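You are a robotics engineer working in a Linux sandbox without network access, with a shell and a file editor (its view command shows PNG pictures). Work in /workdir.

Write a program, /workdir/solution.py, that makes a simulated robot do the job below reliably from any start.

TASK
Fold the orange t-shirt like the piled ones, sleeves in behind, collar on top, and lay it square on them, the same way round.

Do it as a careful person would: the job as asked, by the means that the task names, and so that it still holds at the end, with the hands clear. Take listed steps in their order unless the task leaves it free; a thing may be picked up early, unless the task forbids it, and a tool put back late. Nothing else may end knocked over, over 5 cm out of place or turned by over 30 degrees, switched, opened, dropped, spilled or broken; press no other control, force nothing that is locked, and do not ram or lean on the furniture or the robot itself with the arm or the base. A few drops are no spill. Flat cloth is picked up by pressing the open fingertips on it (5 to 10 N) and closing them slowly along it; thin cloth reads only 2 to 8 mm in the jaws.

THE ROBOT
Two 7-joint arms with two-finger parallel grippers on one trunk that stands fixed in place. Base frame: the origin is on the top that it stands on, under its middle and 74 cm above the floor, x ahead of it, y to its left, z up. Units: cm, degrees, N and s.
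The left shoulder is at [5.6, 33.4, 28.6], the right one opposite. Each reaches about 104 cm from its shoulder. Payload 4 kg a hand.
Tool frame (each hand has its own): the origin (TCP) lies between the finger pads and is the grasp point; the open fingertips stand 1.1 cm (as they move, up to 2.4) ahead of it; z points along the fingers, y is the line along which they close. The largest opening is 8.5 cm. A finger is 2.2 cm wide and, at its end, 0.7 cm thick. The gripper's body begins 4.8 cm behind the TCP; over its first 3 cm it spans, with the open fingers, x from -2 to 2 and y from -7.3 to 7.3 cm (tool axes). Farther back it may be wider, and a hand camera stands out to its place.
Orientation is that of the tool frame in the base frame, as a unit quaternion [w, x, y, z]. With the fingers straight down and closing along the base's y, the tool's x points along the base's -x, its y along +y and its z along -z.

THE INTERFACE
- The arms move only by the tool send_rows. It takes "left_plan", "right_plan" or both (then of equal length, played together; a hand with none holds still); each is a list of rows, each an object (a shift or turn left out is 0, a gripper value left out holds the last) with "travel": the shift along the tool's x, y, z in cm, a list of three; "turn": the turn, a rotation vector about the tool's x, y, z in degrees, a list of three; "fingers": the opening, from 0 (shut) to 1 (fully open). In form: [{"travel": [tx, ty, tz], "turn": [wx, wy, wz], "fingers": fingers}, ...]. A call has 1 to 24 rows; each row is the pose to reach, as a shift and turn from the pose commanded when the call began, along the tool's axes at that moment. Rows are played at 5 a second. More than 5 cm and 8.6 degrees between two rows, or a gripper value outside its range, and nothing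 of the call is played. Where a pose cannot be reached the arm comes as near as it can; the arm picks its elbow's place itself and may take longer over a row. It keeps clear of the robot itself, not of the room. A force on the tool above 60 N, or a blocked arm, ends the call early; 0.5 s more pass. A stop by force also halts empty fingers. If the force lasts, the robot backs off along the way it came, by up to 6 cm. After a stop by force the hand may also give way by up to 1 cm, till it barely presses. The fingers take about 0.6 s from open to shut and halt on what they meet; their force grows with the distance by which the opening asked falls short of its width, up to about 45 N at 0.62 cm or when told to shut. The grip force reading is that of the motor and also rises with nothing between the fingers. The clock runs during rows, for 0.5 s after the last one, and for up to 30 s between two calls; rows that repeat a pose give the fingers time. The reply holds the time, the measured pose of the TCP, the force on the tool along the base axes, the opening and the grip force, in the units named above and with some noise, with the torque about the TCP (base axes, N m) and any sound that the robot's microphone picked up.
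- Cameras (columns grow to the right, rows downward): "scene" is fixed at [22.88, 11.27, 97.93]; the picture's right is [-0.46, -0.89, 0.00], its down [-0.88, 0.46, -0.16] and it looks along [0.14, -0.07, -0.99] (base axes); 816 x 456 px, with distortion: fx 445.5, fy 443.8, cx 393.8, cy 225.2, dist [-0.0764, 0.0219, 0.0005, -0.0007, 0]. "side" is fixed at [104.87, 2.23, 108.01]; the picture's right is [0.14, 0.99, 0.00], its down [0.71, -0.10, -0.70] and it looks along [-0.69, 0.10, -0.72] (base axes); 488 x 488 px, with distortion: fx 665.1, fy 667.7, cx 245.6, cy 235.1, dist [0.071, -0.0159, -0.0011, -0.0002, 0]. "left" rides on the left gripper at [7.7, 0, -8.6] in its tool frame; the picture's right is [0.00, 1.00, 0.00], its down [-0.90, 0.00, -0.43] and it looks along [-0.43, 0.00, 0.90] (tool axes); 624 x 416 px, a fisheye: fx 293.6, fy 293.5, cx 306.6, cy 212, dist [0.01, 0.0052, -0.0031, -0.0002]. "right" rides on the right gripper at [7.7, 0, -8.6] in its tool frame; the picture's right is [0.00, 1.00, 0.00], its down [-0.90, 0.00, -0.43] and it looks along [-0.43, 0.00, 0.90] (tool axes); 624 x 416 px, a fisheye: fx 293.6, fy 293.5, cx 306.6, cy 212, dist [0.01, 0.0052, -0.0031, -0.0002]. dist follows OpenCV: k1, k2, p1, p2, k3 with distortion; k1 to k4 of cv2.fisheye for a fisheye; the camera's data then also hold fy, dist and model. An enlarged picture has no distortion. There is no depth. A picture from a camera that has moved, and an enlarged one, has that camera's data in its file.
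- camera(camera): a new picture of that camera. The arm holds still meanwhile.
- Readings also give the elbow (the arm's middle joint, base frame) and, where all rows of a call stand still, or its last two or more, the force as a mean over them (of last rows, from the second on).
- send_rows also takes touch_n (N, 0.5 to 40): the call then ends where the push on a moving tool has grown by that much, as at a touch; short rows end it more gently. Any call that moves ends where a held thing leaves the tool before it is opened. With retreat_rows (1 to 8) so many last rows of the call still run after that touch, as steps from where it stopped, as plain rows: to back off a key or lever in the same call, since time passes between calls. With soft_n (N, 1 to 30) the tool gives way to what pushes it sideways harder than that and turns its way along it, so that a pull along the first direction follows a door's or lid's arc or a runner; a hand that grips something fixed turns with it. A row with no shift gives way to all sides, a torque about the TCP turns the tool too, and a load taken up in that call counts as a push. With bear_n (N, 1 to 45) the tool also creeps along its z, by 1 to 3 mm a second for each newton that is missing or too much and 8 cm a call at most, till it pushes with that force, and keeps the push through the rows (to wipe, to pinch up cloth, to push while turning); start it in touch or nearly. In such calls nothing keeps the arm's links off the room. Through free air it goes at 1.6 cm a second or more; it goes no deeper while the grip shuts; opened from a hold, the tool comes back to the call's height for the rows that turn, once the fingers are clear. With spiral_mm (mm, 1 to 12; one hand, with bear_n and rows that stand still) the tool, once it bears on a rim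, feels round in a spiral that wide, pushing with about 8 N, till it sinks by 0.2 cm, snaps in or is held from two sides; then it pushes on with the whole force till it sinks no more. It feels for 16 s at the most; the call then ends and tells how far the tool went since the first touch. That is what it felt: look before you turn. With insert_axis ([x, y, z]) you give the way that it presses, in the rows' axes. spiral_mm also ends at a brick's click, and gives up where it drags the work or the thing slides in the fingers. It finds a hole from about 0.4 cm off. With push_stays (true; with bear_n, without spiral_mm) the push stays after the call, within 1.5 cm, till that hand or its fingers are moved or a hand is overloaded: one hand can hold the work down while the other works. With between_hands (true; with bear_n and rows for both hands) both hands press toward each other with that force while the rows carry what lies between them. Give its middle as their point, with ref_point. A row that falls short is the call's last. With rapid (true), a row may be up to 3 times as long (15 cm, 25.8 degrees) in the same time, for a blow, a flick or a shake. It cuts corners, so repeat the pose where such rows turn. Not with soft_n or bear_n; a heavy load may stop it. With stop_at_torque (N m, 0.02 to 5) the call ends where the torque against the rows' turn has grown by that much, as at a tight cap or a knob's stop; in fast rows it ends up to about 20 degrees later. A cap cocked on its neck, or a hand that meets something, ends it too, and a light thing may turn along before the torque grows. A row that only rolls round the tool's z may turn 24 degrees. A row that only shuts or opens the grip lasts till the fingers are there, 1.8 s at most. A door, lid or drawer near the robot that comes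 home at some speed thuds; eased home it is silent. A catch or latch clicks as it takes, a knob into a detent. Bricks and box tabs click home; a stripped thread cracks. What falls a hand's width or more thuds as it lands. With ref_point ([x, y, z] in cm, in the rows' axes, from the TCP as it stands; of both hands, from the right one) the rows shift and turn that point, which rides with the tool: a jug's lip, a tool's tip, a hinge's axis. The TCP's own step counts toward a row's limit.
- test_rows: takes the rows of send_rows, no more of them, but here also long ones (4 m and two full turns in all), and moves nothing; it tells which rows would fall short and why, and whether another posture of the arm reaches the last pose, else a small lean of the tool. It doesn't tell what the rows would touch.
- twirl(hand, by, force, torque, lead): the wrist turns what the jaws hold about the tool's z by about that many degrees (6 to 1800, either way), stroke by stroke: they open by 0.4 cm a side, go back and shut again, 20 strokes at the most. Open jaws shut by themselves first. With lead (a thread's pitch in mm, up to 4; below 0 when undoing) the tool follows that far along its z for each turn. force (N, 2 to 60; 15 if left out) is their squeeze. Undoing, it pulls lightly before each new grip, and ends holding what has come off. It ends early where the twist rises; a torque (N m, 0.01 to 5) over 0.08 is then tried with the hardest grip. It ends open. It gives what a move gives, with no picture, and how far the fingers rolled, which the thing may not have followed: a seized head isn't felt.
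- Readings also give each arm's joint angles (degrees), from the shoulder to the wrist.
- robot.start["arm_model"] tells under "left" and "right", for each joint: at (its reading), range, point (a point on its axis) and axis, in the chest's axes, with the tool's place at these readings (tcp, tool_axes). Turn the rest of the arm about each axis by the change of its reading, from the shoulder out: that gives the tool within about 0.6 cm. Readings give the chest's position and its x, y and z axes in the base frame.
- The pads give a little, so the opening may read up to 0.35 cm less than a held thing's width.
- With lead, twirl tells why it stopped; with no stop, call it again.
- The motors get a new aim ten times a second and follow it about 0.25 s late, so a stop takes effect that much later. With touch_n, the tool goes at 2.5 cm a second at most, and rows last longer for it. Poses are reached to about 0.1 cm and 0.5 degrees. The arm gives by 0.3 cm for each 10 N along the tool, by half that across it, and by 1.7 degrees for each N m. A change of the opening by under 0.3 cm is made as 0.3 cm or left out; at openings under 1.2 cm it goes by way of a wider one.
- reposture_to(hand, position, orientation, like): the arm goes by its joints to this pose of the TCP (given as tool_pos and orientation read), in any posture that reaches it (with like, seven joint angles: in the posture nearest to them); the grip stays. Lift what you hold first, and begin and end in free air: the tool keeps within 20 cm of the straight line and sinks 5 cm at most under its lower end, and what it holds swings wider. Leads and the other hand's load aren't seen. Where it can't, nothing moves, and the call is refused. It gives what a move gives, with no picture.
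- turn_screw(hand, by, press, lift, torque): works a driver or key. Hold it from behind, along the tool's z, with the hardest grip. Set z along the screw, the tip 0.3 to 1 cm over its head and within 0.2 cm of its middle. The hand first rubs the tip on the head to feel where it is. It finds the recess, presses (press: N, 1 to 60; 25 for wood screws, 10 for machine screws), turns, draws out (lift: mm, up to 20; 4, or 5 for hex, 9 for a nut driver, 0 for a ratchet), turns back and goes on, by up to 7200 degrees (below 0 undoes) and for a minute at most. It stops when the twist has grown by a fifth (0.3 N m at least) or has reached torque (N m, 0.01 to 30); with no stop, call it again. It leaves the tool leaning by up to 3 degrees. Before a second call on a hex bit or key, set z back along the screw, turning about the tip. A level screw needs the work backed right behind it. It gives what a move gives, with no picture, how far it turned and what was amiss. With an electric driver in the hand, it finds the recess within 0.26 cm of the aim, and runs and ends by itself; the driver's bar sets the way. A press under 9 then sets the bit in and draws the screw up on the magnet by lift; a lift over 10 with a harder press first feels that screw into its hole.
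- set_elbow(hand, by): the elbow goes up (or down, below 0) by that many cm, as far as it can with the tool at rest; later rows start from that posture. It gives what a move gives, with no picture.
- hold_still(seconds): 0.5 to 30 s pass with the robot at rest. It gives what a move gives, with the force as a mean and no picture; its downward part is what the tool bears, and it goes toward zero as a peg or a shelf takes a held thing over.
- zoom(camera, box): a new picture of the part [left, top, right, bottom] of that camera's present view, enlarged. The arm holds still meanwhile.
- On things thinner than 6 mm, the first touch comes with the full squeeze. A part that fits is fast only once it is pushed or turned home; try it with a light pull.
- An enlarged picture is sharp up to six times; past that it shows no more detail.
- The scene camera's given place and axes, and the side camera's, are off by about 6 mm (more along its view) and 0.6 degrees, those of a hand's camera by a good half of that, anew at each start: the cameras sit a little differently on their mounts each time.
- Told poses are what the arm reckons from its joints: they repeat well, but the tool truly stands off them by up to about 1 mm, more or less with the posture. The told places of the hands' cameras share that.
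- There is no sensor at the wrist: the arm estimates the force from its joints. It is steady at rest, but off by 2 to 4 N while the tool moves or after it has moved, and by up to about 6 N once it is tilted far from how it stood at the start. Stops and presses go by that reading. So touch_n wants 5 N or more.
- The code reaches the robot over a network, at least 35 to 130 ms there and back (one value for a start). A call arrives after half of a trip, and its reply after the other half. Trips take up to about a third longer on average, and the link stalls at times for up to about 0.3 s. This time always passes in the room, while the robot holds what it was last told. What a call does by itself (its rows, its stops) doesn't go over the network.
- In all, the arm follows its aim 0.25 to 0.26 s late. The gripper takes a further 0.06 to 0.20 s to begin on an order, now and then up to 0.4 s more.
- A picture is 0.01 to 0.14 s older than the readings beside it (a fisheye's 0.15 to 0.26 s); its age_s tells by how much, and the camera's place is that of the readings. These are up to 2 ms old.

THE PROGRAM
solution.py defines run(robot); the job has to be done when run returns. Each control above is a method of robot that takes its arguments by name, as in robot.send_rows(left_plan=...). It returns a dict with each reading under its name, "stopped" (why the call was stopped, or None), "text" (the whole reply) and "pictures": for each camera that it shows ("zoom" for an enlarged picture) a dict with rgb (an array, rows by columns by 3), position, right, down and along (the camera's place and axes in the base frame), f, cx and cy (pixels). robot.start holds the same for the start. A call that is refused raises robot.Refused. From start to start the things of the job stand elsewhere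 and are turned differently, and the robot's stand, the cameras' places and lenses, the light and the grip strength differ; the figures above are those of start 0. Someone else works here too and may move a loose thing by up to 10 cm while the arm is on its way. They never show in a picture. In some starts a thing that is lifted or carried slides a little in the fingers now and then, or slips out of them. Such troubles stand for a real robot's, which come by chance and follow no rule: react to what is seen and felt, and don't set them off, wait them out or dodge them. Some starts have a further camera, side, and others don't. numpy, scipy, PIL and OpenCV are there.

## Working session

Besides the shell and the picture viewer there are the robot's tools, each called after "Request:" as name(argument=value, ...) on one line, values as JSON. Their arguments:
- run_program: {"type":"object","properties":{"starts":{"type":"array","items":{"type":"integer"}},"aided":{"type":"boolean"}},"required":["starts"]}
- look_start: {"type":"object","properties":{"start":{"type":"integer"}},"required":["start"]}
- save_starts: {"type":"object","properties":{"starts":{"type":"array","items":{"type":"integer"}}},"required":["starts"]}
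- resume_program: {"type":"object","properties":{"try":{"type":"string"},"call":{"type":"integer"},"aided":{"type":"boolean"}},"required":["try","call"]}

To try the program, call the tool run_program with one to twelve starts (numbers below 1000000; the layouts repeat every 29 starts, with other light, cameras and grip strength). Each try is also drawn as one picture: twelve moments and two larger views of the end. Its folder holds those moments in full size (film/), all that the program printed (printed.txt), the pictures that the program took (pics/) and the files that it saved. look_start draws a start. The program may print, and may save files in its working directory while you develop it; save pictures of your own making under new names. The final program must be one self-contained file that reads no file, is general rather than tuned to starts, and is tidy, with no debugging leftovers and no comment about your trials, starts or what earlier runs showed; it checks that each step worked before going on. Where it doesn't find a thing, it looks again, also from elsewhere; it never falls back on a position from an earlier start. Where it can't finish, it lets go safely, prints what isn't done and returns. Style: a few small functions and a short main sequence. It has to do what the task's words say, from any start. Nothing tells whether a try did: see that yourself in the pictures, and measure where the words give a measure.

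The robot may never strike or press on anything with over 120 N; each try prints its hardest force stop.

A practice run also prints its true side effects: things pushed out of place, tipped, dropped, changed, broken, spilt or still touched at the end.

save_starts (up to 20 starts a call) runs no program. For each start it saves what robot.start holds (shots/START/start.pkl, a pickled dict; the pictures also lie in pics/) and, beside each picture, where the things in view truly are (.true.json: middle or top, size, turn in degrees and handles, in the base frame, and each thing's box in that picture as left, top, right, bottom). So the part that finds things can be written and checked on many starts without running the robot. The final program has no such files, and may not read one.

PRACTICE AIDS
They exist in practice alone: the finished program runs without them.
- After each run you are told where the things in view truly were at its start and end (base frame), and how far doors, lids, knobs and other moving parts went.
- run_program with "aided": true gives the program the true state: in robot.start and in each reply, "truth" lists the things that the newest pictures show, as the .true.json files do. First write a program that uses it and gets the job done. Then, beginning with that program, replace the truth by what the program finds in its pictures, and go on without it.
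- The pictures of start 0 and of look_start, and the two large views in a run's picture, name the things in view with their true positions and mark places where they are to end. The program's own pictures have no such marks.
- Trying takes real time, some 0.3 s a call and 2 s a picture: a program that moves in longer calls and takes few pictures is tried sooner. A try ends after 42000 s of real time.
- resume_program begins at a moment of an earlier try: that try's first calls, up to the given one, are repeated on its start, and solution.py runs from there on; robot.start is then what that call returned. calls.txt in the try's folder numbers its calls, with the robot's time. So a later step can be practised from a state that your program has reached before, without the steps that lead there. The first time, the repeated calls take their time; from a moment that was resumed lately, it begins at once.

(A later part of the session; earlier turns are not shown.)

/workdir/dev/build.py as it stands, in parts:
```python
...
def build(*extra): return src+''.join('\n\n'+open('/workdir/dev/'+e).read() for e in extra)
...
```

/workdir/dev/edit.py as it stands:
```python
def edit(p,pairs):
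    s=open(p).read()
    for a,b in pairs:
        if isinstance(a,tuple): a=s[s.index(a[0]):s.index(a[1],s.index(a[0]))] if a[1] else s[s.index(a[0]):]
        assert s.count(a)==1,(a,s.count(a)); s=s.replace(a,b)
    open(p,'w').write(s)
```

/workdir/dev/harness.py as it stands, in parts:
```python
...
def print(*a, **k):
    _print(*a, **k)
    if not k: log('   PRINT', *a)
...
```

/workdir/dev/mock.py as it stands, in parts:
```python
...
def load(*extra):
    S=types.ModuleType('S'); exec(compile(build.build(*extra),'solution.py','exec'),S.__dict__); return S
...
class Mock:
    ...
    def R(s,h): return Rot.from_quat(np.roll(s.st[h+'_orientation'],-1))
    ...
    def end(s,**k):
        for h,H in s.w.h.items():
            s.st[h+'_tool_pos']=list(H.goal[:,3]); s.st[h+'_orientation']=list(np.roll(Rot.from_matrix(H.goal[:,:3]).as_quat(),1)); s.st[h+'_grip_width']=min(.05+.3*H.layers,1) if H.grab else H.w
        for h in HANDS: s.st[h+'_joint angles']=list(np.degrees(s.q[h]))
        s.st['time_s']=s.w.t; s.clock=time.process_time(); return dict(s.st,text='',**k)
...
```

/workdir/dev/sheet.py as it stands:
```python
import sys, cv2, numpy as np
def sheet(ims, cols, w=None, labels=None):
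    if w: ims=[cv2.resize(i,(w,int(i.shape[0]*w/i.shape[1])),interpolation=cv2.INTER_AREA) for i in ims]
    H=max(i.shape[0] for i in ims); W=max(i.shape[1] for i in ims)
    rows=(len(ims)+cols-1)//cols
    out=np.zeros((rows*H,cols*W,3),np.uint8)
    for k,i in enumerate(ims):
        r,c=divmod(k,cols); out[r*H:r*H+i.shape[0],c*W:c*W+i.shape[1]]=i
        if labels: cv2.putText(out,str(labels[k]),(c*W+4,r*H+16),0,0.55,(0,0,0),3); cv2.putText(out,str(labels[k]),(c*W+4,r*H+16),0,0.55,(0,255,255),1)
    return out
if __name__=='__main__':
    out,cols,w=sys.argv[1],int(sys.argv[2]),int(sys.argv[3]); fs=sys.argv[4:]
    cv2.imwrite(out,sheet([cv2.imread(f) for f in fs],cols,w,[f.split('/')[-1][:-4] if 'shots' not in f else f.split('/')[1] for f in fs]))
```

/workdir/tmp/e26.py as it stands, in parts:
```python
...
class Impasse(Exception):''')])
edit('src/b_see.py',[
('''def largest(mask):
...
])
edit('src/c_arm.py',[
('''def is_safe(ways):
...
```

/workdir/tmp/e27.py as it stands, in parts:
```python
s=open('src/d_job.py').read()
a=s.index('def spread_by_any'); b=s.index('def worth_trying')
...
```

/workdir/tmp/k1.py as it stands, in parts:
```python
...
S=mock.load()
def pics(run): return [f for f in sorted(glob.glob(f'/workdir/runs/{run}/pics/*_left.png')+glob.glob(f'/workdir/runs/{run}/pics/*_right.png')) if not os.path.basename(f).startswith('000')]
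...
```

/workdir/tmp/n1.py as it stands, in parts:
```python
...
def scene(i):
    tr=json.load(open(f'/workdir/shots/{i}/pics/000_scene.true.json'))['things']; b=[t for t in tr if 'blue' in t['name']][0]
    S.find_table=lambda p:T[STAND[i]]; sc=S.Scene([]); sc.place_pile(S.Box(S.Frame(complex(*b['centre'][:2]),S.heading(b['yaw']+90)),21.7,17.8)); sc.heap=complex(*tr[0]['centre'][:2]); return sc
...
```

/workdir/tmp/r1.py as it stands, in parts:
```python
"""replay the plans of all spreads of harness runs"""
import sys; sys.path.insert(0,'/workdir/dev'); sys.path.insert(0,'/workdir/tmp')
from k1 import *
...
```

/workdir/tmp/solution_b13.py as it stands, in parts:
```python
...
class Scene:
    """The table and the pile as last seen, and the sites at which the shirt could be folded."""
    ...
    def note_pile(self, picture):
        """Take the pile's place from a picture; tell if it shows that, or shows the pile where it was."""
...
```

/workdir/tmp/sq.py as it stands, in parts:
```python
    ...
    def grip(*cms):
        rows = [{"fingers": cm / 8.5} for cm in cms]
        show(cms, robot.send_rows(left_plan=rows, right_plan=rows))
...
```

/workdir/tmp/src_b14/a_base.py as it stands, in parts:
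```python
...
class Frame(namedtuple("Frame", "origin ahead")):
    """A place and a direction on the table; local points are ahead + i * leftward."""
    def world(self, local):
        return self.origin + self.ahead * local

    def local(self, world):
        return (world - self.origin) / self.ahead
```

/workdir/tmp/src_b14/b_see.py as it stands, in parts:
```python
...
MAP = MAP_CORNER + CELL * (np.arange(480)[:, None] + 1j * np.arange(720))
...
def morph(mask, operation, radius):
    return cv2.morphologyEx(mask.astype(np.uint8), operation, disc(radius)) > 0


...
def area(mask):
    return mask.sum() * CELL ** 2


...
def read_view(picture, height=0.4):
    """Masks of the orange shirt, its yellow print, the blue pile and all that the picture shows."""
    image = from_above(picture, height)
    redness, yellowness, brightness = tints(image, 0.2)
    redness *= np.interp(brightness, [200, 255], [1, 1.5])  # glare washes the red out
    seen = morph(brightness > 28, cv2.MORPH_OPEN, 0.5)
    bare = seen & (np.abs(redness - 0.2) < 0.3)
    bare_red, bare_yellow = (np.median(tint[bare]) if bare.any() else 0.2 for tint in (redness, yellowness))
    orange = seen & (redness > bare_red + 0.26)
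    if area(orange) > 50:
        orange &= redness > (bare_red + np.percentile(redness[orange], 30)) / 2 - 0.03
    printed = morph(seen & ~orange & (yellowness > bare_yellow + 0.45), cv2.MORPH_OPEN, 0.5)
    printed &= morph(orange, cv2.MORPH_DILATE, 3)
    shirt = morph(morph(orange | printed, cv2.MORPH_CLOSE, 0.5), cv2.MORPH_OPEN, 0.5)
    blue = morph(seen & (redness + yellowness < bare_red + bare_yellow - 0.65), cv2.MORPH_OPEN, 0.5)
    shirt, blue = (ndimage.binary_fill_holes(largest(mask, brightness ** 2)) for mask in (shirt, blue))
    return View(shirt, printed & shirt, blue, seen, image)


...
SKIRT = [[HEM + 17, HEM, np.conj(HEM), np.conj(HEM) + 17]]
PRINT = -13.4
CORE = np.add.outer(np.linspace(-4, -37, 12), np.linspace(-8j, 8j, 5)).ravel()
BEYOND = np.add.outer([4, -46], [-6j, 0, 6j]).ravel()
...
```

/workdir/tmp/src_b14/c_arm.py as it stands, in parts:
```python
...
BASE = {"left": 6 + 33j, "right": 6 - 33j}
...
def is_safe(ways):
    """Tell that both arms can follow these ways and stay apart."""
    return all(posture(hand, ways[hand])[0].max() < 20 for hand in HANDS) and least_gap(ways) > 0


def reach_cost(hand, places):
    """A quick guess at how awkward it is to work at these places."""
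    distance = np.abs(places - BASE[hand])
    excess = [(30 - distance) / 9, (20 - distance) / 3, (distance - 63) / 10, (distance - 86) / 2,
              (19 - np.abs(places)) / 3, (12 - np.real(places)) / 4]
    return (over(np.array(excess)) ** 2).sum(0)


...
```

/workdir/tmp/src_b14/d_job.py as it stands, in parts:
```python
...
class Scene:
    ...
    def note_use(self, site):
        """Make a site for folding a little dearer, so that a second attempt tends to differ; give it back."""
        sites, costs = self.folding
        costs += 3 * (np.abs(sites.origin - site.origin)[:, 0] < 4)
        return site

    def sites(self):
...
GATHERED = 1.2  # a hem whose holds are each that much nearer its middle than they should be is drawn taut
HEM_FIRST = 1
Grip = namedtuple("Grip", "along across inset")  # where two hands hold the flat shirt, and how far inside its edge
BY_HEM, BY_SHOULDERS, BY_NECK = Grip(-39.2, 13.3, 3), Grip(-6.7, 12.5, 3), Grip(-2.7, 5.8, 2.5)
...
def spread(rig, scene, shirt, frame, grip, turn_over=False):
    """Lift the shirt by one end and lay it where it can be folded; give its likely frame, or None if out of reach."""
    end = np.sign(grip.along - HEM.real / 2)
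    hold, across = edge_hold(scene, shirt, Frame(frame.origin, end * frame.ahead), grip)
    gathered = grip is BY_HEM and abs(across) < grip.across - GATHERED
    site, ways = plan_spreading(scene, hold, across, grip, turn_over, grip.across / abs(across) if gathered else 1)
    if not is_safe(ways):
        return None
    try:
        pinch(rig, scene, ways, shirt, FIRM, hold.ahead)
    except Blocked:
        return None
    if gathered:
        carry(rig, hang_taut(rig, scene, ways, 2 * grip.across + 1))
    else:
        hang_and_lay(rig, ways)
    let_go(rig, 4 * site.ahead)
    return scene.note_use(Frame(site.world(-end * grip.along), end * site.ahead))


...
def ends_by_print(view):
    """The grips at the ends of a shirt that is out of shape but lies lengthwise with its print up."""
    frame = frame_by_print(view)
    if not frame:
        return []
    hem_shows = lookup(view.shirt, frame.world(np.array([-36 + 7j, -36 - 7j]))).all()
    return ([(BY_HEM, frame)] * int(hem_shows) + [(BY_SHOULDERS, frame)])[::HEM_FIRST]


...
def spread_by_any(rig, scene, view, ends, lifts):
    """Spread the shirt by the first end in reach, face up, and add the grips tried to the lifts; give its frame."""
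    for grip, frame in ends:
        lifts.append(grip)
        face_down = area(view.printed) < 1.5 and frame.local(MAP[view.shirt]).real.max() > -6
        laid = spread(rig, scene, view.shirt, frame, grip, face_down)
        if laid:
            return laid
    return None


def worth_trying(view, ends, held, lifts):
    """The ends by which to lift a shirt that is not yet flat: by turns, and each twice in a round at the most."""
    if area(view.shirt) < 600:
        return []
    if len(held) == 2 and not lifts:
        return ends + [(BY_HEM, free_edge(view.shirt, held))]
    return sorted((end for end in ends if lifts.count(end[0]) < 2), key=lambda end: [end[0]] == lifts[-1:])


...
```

```bash
cd /workdir && cat > tmp/e28.py <<'EOF'
import sys; sys.path.insert(0,'/workdir/dev')
from edit import edit
edit('src/b_see.py',[
('''    printed = morph(seen & ~orange & (yellowness > bare_yellow + 0.45), cv2.MORPH_OPEN, 0.5)
    printed &= morph(orange, cv2.MORPH_DILATE, 3)
''','''    yellow = seen & ~orange & (yellowness > bare_yellow + 0.45) & (redness > bare_red - 0.35)
    printed = morph(yellow, cv2.MORPH_OPEN, 0.5) & morph(orange, cv2.MORPH_DILATE, 3)
'''),
('''PRINT = -13.4
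CORE = ''','''PRINT = -13.6
# Points that even a pleated shirt covers, and points past its ends.
CORE = '''),
])
edit('src/c_arm.py',[
('''    distance = np.abs(places - BASE[hand])
    excess = [(30 - distance) / 9, (20 - distance) / 3, (distance - 63) / 10, (distance - 86) / 2,
              (19 - np.abs(places)) / 3, (12 - np.real(places)) / 4]
''','''    distance, from_other_base = np.abs(places - BASE[hand]), np.abs(places - np.conj(BASE[hand]))
    excess = [(30 - distance) / 9, (20 - distance) / 3, (distance - 63) / 10, (distance - 86) / 2,
              (19 - np.abs(places)) / 3, (12 - np.real(places)) / 4, 2 * (11 - from_other_base)]
'''),
])
edit('src/d_job.py',[
('''HEM_FIRST = 1
''',''),
('''    return ([(BY_HEM, frame)] * int(hem_shows) + [(BY_SHOULDERS, frame)])[::HEM_FIRST]
''','''    return [(BY_HEM, frame)] * int(hem_shows) + [(BY_SHOULDERS, frame)]
'''),
('''by turns, and each twice in a round at the most."""
    if area(view.shirt) < 600:
''','''by turns, and none three times running."""
    if area(view.shirt) < 600 or len(lifts) > 6:
'''),
('''if lifts.count(end[0]) < 2), key=lambda end: [end[0]] == lifts[-1:])''','''if lifts[-2:] != [end[0]] * 2), key=lambda end: lifts[-1:] == [end[0]])'''),
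('''    if not is_safe(ways):
        return None
    try:
''','''    laid = Frame(site.world(-end * grip.along), end * site.ahead)
    if not is_safe(ways):
        return None
    scene.note_use(laid)
    try:
'''),
('''    return scene.note_use(Frame(site.world(-end * grip.along), end * site.ahead))
''','''    return laid
'''),
('''so that a second attempt tends to differ; give it back."""''','''so that a second attempt tends to differ."""'''),
('''[:, 0] < 4)
        return site
''','''[:, 0] < 4)
'''),
])
EOF
python3 tmp/e28.py; awk 'length>120 {print FILENAME": "FNR}' src/*.py; python3 tmp/r1.py 026_start635 053 | head -24; python3 tmp/h6.py | cut -c1-62
```

```text
  fold 66.9 (20-52j) -120
  fold 71.5 (25-52j) -110
  fold 71.5 (30-52j) -90
  fold 73.9 (32-48j) -80
  fold 74.3 (15-55j) -130
  fold 74.4 (15-10j) 120
  fold 80.3 (15-15j) 130
  fold 82.9 (10-52j) -140
  fold 84.3 (35-52j) -80
  fold 86.1 (28-48j) -90
  fold 87.5 (15-48j) -100
  fold 89.5 (38-48j) -80
  fold 90.4 (20-50j) -100
  fold 95.1 (25-52j) -90
87.4 + 57.9 (40-19j) 60 base 2.6 gap 1.5 True
89.8 + 29.3 (30-13j) 90 base 4.3 gap 2.4 True
91.1 + 28.5 (35-44j) -60 base 22.9 gap 1.6 True
110.8 + 11.4 (28-4j) 100 base 6.6 gap 5.4 True
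205.0 + 79.5 (28-52j) -70 base 15.2 gap 2.1 False
210.3 + 952.9 (35-27j) 50 base -0.5 gap -5.4 False
211.1 + 1140.8 (30-19j) 60 base -4.5 gap -8.4 False
247.4 + 16.0 (35-44j) -90 base 22.9 gap 6.2 True
250.9 + 52.5 (18-16j) 120 base 0.2 gap 3.9 False
292.3 + 166.8 (30-23j) 90 base 4.3 gap 0.3 False
026_start609  0.46 0.73 0.47 0.31 0.69 0.41 0.39 0.00 
026_start609  0.61 0.95 0.53 0.39 0.78 0.42 0.93 0.00 REFOLD
026_start610  0.48 0.61 0.72 0.47 0.74 0.36 0.00 0.00 
026_start610  0.23 0.44 0.32 0.31 0.42 0.39 0.10 0.00 
026_start611  0.42 0.34 0.57 0.41 0.65 0.38 0.29 0.00 
026_start611  0.19 0.20 0.40 0.32 0.55 0.26 0.06 0.00 
026_start612  0.32 0.37 0.44 0.29 0.54 0.26 0.15 0.00 
026_start614  0.35 0.44 0.35 0.25 0.45 0.40 0.26 0.00 
026_start614  0.28 0.29 0.48 0.23 0.52 0.30 0.05 0.00 
026_start614  0.32 0.46 0.42 0.21 0.56 0.33 0.48 0.00 
026_start616  0.90 0.77 0.36 0.30 0.58 0.31 0.29 0.00 REFOLD
026_start616  0.58 0.35 0.55 0.30 0.68 0.28 0.27 0.03 
026_start617  0.26 0.31 0.82 0.23 0.75 0.19 0.33 0.00 REFOLD
026_start617  0.31 0.49 0.24 0.20 0.47 0.34 0.11 0.00 
026_start618  0.87 0.80 0.95 0.43 0.74 0.35 0.24 0.00 REFOLD
026_start624  0.36 0.43 0.62 0.51 0.66 0.31 0.34 0.00 
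026_start624  1.11 0.84 1.35 0.79 0.84 0.49 0.24 0.00 REFOLD
026_start624  0.66 0.44 0.70 0.45 0.70 0.53 0.42 0.00 
026_start624  0.55 0.36 0.45 0.69 0.57 0.26 0.19 0.00 
026_start626  0.43 0.54 0.61 0.28 0.67 0.24 0.43 0.00 
026_start626  0.17 0.29 0.54 0.21 0.60 0.25 0.07 0.00 
026_start632  0.31 0.12 0.40 0.36 0.52 0.21 0.08 0.00 
026_start632  0.33 0.06 0.32 0.63 0.52 0.39 0.01 0.00 
['its edges are off those of the pile', 'its size is not that 
```

```bash
cd /workdir && cat > tmp/r2.py <<'EOF'
"""print offsets of flat states with the new mask"""
import sys; sys.path.insert(0,'/workdir/dev'); sys.path.insert(0,'/workdir/tmp')
from k1 import *
O=[o for o in pickle.load(open('/workdir/tmp/open2.pkl','rb')) if o['kind'].startswith('F') and o['pa']>10]
def job(o):
    v=S.read_view(load(o['f'])); return S.Frame(*o['whole']).local(S.MAP[v.printed].mean()),S.area(v.printed),o['pa'],o['lem']
with Pool(2) as P: R=np.array(P.map(job,O,8))
print(len(R),np.median(R.real,0),np.percentile(np.abs(R[:,0]-S.PRINT),[50,90,95,98]),(np.abs(R[:,0]-S.PRINT)>2.8).sum(),(np.abs(R[:,3]+13.4)>2.8).sum(),np.sort(R[:,1].real/R[:,2].real)[:5])
EOF
python3 tmp/r2.py
```

```text
92 [-13.55463205  44.6875      48.125      -13.3620637 ] [0.85358752 2.34331121 3.20012746 5.4408272 ] 6 6 [0.88511749 0.89299868 0.89548387 0.9        0.90117035]
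```

```bash
cd /workdir && cat > tmp/r3.py <<'EOF'
"""old against new table estimates and best folding costs"""
import sys,types; sys.path.insert(0,'/workdir/dev'); sys.path.insert(0,'/workdir/tmp')
from k1 import *
Old=types.ModuleType('O'); exec(open('/workdir/tmp/solution_b13.py').read(),Old.__dict__)
def job(run):
    F=pics(run); out=[]
    for M in (Old,S):
        sc=M.Scene([load(f) for f in F[:2]]); sc.note_pile(load(F[2])); out.append(sc)
    a,b=out; near=(np.abs(S.MAP)<70)&(S.MAP.real>5)&(np.abs(a.edge)<3)
    return run,'edge diff %.1f'%np.abs(a.edge-b.edge)[near].max(),'foreign %d %d'%(S.area(a.foreign),S.area(b.foreign)),np.round(np.sort(a.folding[1])[:3],1),np.round(np.sort(b.folding[1])[:3],1),np.round(a.pile[1:],1),np.round(b.pile[1:],1)
runs=[os.path.basename(d) for d in sorted(glob.glob('/workdir/runs/02[56]_start*'))]
with Pool(2) as P:
    for r in P.map(job,runs,1): print(*r)
EOF
time python3 tmp/r3.py
```

```text
025_start581 edge diff 0.0 foreign 220 220 [ 9.  10.7 13.7] [ 9.  10.7 13.7] [21.6 18. ] [21.6 18. ]
025_start583 edge diff 0.0 foreign 0 0 [ 8.4  9.7 10.2] [ 8.4  9.7 10.2] [21.9 18.2] [21.9 18.2]
025_start585 edge diff 0.0 foreign 0 0 [12.  12.8 12.8] [12.  12.8 12.8] [21.9 18.1] [21.9 18.1]
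025_start588 edge diff 0.2 foreign 274 274 [11.8 13.1 16.5] [11.8 13.1 16.5] [21.7 18. ] [21.7 18. ]
025_start590 edge diff 0.2 foreign 0 0 [15.5 16.7 16.9] [15.5 16.7 16.9] [21.8 18.2] [21.8 18.2]
025_start591 edge diff 0.0 foreign 580 580 [ 9.6 11.5 11.6] [ 9.6 11.5 11.6] [21.5 18.1] [21.5 18.1]
025_start593 edge diff 0.0 foreign 205 205 [ 8.7 10.  13.5] [ 8.7 10.  13.5] [21.8 18.3] [21.8 18.3]
025_start595 edge diff 0.0 foreign 0 0 [28.  31.  36.6] [28.6 31.  36.6] [21.8 17.9] [21.8 18. ]
025_start597 edge diff 0.2 foreign 251 251 [22.5 22.7 24.4] [22.5 22.7 24.4] [21.8 18. ] [21.8 18. ]
025_start599 edge diff 0.2 foreign 232 232 [12.7 14.1 18.9] [12.7 14.1 18.9] [21.5 18.1] [21.5 18.1]
025_start603 edge diff 0.0 foreign 0 0 [34.5 37.5 43. ] [35.1 37.5 39.3] [22.  18.1] [22.  18.1]
025_start606 edge diff 0.0 foreign 0 0 [65.  69.3 70.2] [63.5 68.  68.3] [21.2 17.7] [21.3 17.7]
026_start609 edge diff 0.0 foreign 296 296 [18.4 23.3 24. ] [18.4 23.3 24. ] [21.5 17.8] [21.5 17.8]
026_start610 edge diff 0.0 foreign 226 226 [ 8.8 10.  12.6] [ 8.8 10.  12.6] [21.7 18. ] [21.7 18. ]
026_start611 edge diff 0.0 foreign 0 0 [19.1 19.7 25.5] [19.1 19.7 25.5] [22.1 17.9] [22.1 17.9]
026_start612 edge diff 0.2 foreign 232 232 [ 8.9  9.2 10.6] [ 8.9  9.2 10.6] [21.7 18. ] [21.7 18. ]
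026_start614 edge diff 0.0 foreign 0 0 [12.6 13.1 13.5] [12.6 13.1 13.5] [21.6 17.9] [21.6 17.9]
026_start616 edge diff 0.0 foreign 696 696 [16.1 16.2 21.3] [16.1 16.2 21.3] [22.  18.3] [22.  18.3]
026_start617 edge diff 0.2 foreign 294 294 [11.8 13.1 16.4] [11.8 13.1 16.4] [21.7 17.9] [21.7 17.9]
026_start618 edge diff 0.0 foreign 1446 1446 [17.  17.5 17.8] [17.  17.5 17.8] [21.3 17.7] [21.3 17.7]
026_start624 edge diff 0.2 foreign 0 0 [27.3 31.1 34.3] [27.9 31.1 34.3] [21.8 18.2] [21.8 18.2]
026_start626 edge diff 0.2 foreign 232 232 [21.8 22.3 24.2] [21.8 22.3 24.1] [22.2 18.3] [22.2 18.3]
026_start632 edge diff 0.2 foreign 0 0 [37.6 43.  43.6] [38.8 40.2 43. ] [21.9 18.1] [21.9 18.1]
026_start635 edge diff 0.2 foreign 0 0 [66.9 68.7 71.5] [66.9 71.5 71.5] [21.5 18. ] [21.5 18. ]
real	5m1.148s
user	9m49.709s
sys	0m0.960s
```

```bash
cd /workdir && (timeout 500 python3 dev/mock.py 26 17 TMAX=300 2>&1 | cut -c1-700); python3 -m pyflakes <(python3 -c "import sys; sys.path.insert(0,'dev'); import build; print(build.build())") 2>&1 | head; awk 'length>120 {print FILENAME": "FNR}' src/*.py
```

```text
26 B BAD z-1.2 L43.4 W41.2 s14.7 e[-15.5,36.0,37.0,-14.7] top0.47 t304 act152 cpu26 wall75 |draw_o 4/1 |open_o 12/0 |spread 89/2 ~rlook-64 |spread 83/1 |tuck 1/0 |tuck 2/0 ~llook-42 |pile_u 0/21 <Folding again: something sticks out> |spread 88/1 ~llook52 |spread 83/0 |spread 74/0 <TMAX> 
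      c:pinch/hover_/travel=1#99 m:pinch/hover_/travel=0#99 c:pile_u/pinch/press_=1#102 m:pile_u/pinch/press_=0#102 s:hang_a/hang/carry=9#107r[10,7,29,-116,-29,50] s:pile_u/hang_a/carry=10#108r[10,7,26,-116,-29,50]
17 A BAD z-0.8 L42.6 W27.7 s5.5 e[2.4,17.4,30.9,-22.1] top0.64 t302 act150 cpu24 wall76 |draw_o 7/1 |open_o 28/0 |spread 50/1 |tuck 3/0 ~llook-50 |tuck 2/0 |pile_u 0/3 <Folding again: something sticks out> |spread 55/0 |spread 67/4 |spread 56/0 |tuck 2/0 |tuck 2/0 <TMAX> 
      m:spread/hang_a/carry=-1#111 s:spread/let_go/glide=19#124r[6,3,9,60,-49,-16] p:spread/let_go/glide=0#124r
python3.13: No module named pyflakesException ignored on flushing sys.stdout:
BrokenPipeError: [Errno 32] Broken pipe
```

```bash
cd /workdir && sed -n '/^# -* spreading/,/^# -* folding/p' src/d_job.py; sed -n '/^# -* the job/,$p' src/d_job.py
```

```text
# ---------------------------------------------------------------- spreading

NEAR_INSET, FAR_INSET = 2, 5  # how far inside its ends the trailed shirt is held
TWISTS = (50, -40, 140)  # how far the hanging shirt is turned before it is trailed, round by round
GATHERED = 1.2  # a hem whose holds are each that much nearer its middle than they should be is drawn taut
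Grip = namedtuple("Grip", "along across inset")  # where two hands hold the flat shirt, and how far inside its edge
BY_HEM, BY_SHOULDERS, BY_NECK = Grip(-39.2, 13.3, 3), Grip(-6.7, 12.5, 3), Grip(-2.7, 5.8, 2.5)


def outermost(scene, shirt, score):
    """The frame at the point of the outline with the best score, among those that fingers can be set on."""
    ring = outline(shirt)
    hindrance = 4 * over(2.5 - lookup(scene.edge, ring)) + 2 * over(1.5 - lookup(scene.clear, ring))
    return corner_at(shirt, ring[np.argmax(score(ring) - hindrance)])


def broad_corner(scene, shirt):
    middle, rounded = MAP[shirt].mean(), depth_in(morph(shirt, cv2.MORPH_OPEN, 3))
    return outermost(scene, shirt, lambda ring: np.abs(ring - middle) + 0.8 * lookup(rounded, ring))


def next_corner(scene, shirt, held, rounds):
    """A corner to try: after a round that failed, the far end of that round or else one that was not held."""
    if not held:
        return broad_corner(scene, shirt)
    if rounds % 3:
        return outermost(scene, shirt, lambda ring: np.abs(ring - held[0]) - np.abs(ring - held[-1]) / 2)
    middle = MAP[shirt].mean()
    return outermost(scene, shirt, lambda ring: np.abs(ring - middle) - over(12 - np.abs(ring - np.c_[held])).sum(0))


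def draw_out(rig, scene, shirt, corner, twist):
    """Lift the shirt by a corner and trail it along the table; give the frame of that corner."""
    hold, sites, stops = Frame(corner.world(-NEAR_INSET), corner.ahead), scene.sites(), laying_stops(42, 6)
    ends = [sites.origin, sites.world(-39)]
    costs = scene.effort(*ends[::-1 if scene.pile.frame.ahead.real < 0 else 1]) + scene.crowding(sites.world(TRAILED))
    costs += 3 * scene.brink(sites.world(np.array([-24, -36, -48])), 14) + scene.aloof(sites.world(-22))
    stop_places, results = sites.world(stops[0][::2]), []
    for hand in HANDS:
        def planner(site):
            return cheapest([plan_ways({hand: way}, (0, -15, 15)) for way in solo_ways(hold, site, stops, twist)])

        carrying = reach_cost(hand, stop_places) + scene.straying(stop_places, stops[1][::2])
        results.append(choose_site(sites, costs + carrying.sum(1) + reach_cost(hand, hold.origin), planner))
    _, site, ways = cheapest(results)
    pinch(rig, scene, ways, shirt, LIGHT)
    hang_and_lay(rig, ways)
    let_go(rig)
    return site


def hang_taut(rig, scene, ways, widest):
    """Lift the cloth and draw the hands apart till it is taut; give the rest of their ways, fitted to that width."""
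    def apart():
        return abs(place_of(rig.pose("left") - rig.pose("right")))

    rig.squeeze()
    hang(rig, ways)
    planned = place_of(ways["left"][-1] - ways["right"][-1])
    outward = make_pose(unit(planned) * (widest - apart()) / 2, 0, 0)
    rig.move({"left": [rig.pose("left") + outward], "right": [rig.pose("right") - outward]}, touch_n=5)
    rig.call("hold_still", seconds=0.5)
    check_held(rig)
    change, results = unit(planned) * (apart() - 1) - planned, []
    for share in (0.5, 0.25, 0.75, 0, 1):
        moved = {hand: make_pose(place_of(ways[hand]) + part * change, *ways[hand].T[2:4])[HANGING:]
                 for hand, part in zip(HANDS, (share, share - 1))}
        cost, moved = plan_ways(moved)
        results.append((cost + abs(share - 0.5) + scene.effort(*(place_of(moved[hand][-1:]) for hand in HANDS)), moved))
    return cheapest(results)[1]


def opening_cost(scene, sites, stops, nearward, leftward):
    """How awkward it is to lay the opened shirt at these sites, with its near end and the left hand to those sides."""
    shoulders = [sites.world(-8 + 22 * nearward), sites.world(-23 + 8 * nearward)]
    cloth = sites.world(OPENED.real + nearward * OPENED.imag)
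    return (carrying_cost(scene, sites, stops, 23 * leftward) + scene.crowding(cloth) + scene.aloof(sites.world(-13))
            + scene.effort(*shoulders[::1 if nearward == leftward else -1]) + 1.5 * nearward.imag)


def plan_opening(scene, near, far):
    """The best site and ways for laying the shirt down by the holds at its two ends."""
    span, sites, stops, results = near.origin - far.origin, scene.sites(), laying_stops(32, 3), []
    for nearward, leftward in itertools.product((1j, -1j), repeat=2):
        hold, left = Frame(far.origin + span / 2, unit(span) / nearward), leftward * abs(span) / 2

        def planner(site):
            ways = pair_ways(hold, 0, site, stops, left, 46 / abs(span))
            for hand, corner in zip(HANDS, (near, far) if nearward == leftward else (far, near)):
                ways[hand][0, 3] += np.clip(bearing((corner.ahead / span) ** 2) / 2, -45, 45)
            return plan_ways(ways, (0, -20, 20))

        if pair_cost(hold.world(left), hold.world(-left)) < pair_cost(hold.world(-left), hold.world(left)) + 3:
            turning = np.abs(sites.ahead - hold.ahead)[:, 0] ** 2 / 2
            results.append(choose_site(sites, opening_cost(scene, sites, stops, nearward, leftward) + turning, planner))
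    return cheapest(results)[1:]


def open_out(rig, scene, trail):
    """Take both ends of the trailed shirt, hang it taut and lay it down; give its likely frame and the places held."""
    shirt = look_for_shirt(rig, trail.world(-20)).shirt
    near = outermost(scene, shirt, lambda ring: trail.local(ring).real - np.abs(trail.local(ring).imag) / 4)
    far = outermost(scene, shirt, lambda ring: np.abs(ring - near.origin))
    near, far = Frame(near.world(-NEAR_INSET), near.ahead), Frame(far.world(-FAR_INSET), far.ahead)
    site, ways = plan_opening(scene, near, far)
    pinch(rig, scene, ways, shirt, LIGHT)
    laying = hang_taut(rig, scene, ways, 52)
    carry(rig, laying)
    let_go(rig, 2 * site.ahead)
    order = sorted(HANDS, key=lambda hand: abs(place_of(ways[hand][0]) - near.origin))
    return Frame(site.world(8), site.ahead), [place_of(laying[hand][-1]) for hand in order]


def edge_hold(scene, shirt, frame, grip):
    """A hold for two hands just inside the cloth's edge ahead of a frame, and the local place of its left end."""
    local = frame.local(MAP[morph(shirt, cv2.MORPH_OPEN, 1)])
    holds = frame.world(local - grip.inset)
    hindrance = (over(3 - np.abs(lookup(scene.clear, frame.world(local - 1)))) ** 2
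                 + over(4.2 - lookup(scene.edge, holds)) ** 2 + 4 * over(1.2 - lookup(depth_in(shirt), holds)) ** 2)
    score = local.real - 1.5 * hindrance
    left, right = (holds[np.argmax(score - 1.3 * np.abs(side * local.imag - grip.across))] for side in (1, -1))
    return Frame((left + right) / 2, unit(left - right) / 1j), 1j * abs(left - right) / 2


def plan_spreading(scene, hold, across, grip, turn_over, widening):
    """The best site and ways for laying the shirt down by a hold at one end, so that it can be folded there."""
    from_middle, (flats, folding), results = grip.along - HEM.real / 2, scene.folding, []
    toward, hold = -hold.ahead, Frame(hold.origin, -hold.ahead if turn_over else hold.ahead)
    sites = Frame(flats.world(grip.along), np.sign(from_middle) * flats.ahead)
    stops = laying_stops(abs(from_middle) - HEM.real / 2, 3, 5)
    for left in (across, -across):
        def planner(site):
            return plan_ways(pair_ways(hold, toward, site, stops, left, widening), (0, -25, 25, -55, 55))

        carrying = carrying_cost(scene, sites, stops, left * widening) + pair_cost(hold.world(left), hold.world(-left))
        results.append(choose_site(sites, folding + 0.3 * carrying, planner, 6))
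    return cheapest(results)[1:]


def spread(rig, scene, shirt, frame, grip, turn_over=False):
    """Lift the shirt by one end and lay it where it can be folded; give its likely frame, or None if out of reach."""
    end = np.sign(grip.along - HEM.real / 2)
    hold, across = edge_hold(scene, shirt, Frame(frame.origin, end * frame.ahead), grip)
    gathered = grip is BY_HEM and abs(across) < grip.across - GATHERED
    site, ways = plan_spreading(scene, hold, across, grip, turn_over, grip.across / abs(across) if gathered else 1)
    laid = Frame(site.world(-end * grip.along), end * site.ahead)
    if not is_safe(ways):
        return None
    scene.note_use(laid)
    try:
        pinch(rig, scene, ways, shirt, FIRM, hold.ahead)
    except Blocked:
        return None
    if gathered:
        carry(rig, hang_taut(rig, scene, ways, 2 * grip.across + 1))
    else:
        hang_and_lay(rig, ways)
    let_go(rig, 4 * site.ahead)
    return laid


def sleeves_aside(scene, shirt, frame):
    """Tell that no sleeve lies on the body: each one shows beside it, or hangs over the table's edge."""
    local = frame.local(MAP[shirt])
    return all(area((side * local.imag > HEM.imag + 1) & (local.real > WAIST)) > 9
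               or lookup(scene.edge, frame.world(-12 + 18j * side)) < 1 for side in (1, -1))


def ready_to_fold(scene, view, frame, lifts):
    """Tell if the spread shirt lies face up and at a good enough site; less will do after several lifts."""
    return (lifts > 0 and area(view.printed) > 10 and (lifts > 2 or sleeves_aside(scene, view.shirt, frame))
            and folding_cost(scene, frame) < scene.folding[1].min() + 10 + 10 * lifts)


def ends_in_shape(scene, view, guess):
    """The grips at the shirt's ends that can be made out, each with its frame; and the frame of a flat shirt."""
    shirt = view.shirt
    skirt_misfit, skirt = likeliest_match(shirt, SKIRT, guess, scene.edge < 0.5)
    misfit, whole = match(shirt, SKIRT + YOKE)
    if skirt_misfit < 0.74 and misfit < 1 and print_fits(view, whole):
        return [(BY_HEM, whole), (BY_SHOULDERS, whole)], whole if find_collar(shirt, whole)[0] < 0.9 else None
    upper_misfit, upper = match(shirt, YOKE, guess)
    if upper_misfit > 0.35 or abs(upper.origin - guess.origin) > 6:
        upper_misfit, upper = cheapest([match(shirt, edges) for edges in (UPPER_EDGE, mirrored(UPPER_EDGE))])
    ends = [(BY_HEM, skirt)] * int(skirt_misfit < 0.74) + [(BY_SHOULDERS, upper)] * int(upper_misfit < 0.73)
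    return ends + ends_by_print(view), None


def ends_by_print(view):
    """The grips at the ends of a shirt that is out of shape but lies lengthwise with its print up."""
    frame = frame_by_print(view)
    if not frame:
        return []
    hem_shows = lookup(view.shirt, frame.world(np.array([-36 + 7j, -36 - 7j]))).all()
    return [(BY_HEM, frame)] * int(hem_shows) + [(BY_SHOULDERS, frame)]


def free_edge(shirt, held):
    """The frame of a shirt whose hem would run from the corner that hung lowest to the nearer place held."""
    ring = outline(shirt)
    lowest = ring[np.argmax(np.abs(((ring - held[0]) / (held[1] - held[0])).imag))]
    corner = ring[np.argmax(np.abs(ring - lowest) - 0.7 * np.abs(ring - min(held, key=lambda at: abs(at - lowest))))]
    ahead = 1j * unit(lowest - corner) * np.sign(((MAP[shirt].mean() - lowest) / (lowest - corner)).imag)
    return Frame((lowest + corner) / 2 - HEM.real * ahead, ahead)


def spread_by_any(rig, scene, view, ends, lifts):
    """Spread the shirt by the first end in reach, face up, and add the grips tried to the lifts; give its frame."""
    for grip, frame in ends:
        lifts.append(grip)
        face_down = area(view.printed) < 1.5 and frame.local(MAP[view.shirt]).real.max() > -6
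        laid = spread(rig, scene, view.shirt, frame, grip, face_down)
        if laid:
            return laid
    return None


def worth_trying(view, ends, held, lifts):
    """The ends by which to lift a shirt that is not yet flat: by turns, and none three times running."""
    if area(view.shirt) < 600 or len(lifts) > 6:
        return []
    if len(held) == 2 and not lifts:
        return ends + [(BY_HEM, free_edge(view.shirt, held))]
    return sorted((end for end in ends if lifts[-2:] != [end[0]] * 2), key=lambda end: lifts[-1:] == [end[0]])


def lay_flat(rig, scene, guess):
    """Get the shirt to lie flat, face up, at a good site; give its frame, at the neck."""
    held, rounds, lifts = [], 0, []
    for attempt in itertools.takewhile(lambda _: rig.time() < TIME_LIMIT, range(60)):
        with recovering(rig, scene):
            view = look_for_shirt(rig, guess.world(-21))
            ends, flat = ends_in_shape(scene, view, guess)
            if flat and ready_to_fold(scene, view, flat, len(lifts)):
                return flat
            laid = spread_by_any(rig, scene, view, ends if flat else worth_trying(view, ends, held, lifts), lifts)
            if laid:
                guess = laid
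                continue
            corner = next_corner(scene, view.shirt, held, rounds)
            held, lifts = [corner.origin] if attempt else [], []
            guess, held = open_out(rig, scene, draw_out(rig, scene, view.shirt, corner, TWISTS[rounds % 3]))
            rounds += 1
    raise Impasse("the shirt would not lie flat")


# ---------------------------------------------------------------- folding
# ---------------------------------------------------------------- the job

FUSSY_TILL, LAST_REFOLD, TIME_LIMIT = 350, 900, 1400  # s; while there is time, only a clear pass will do


def do_job(rig):
    """Go through the steps, anew after a setback, till the shirt lies neatly on the pile."""
    scene = guess = None
    for _ in range(20):
        with recovering(rig, scene):
            if not scene:
                scene, guess = survey(rig)
                continue
            guess = lay_flat(rig, scene, guess)
            fold_and_pile(rig, scene, guess)
            view, flaw, gravity = inspect(rig, scene)
            if gravity < np.interp(rig.time(), [FUSSY_TILL, LAST_REFOLD], [0.8, 1]):
                return
            if rig.time() > LAST_REFOLD:
                raise Impasse("the shirt lies on the pile, but " + flaw)
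            print("Folding again:", flaw)
            folded = box_round(view.shirt, scene.pile.frame.ahead).frame
            guess = spread(rig, scene, view.shirt, folded, BY_NECK) or Frame(folded.world(21), folded.ahead)
    raise Impasse("the shirt is not folded on the pile")


def run(robot):
    try:
        do_job(Rig(robot))
        print("The shirt lies folded on the pile.")
    except Impasse as reason:
        print("Not done:", reason)
```

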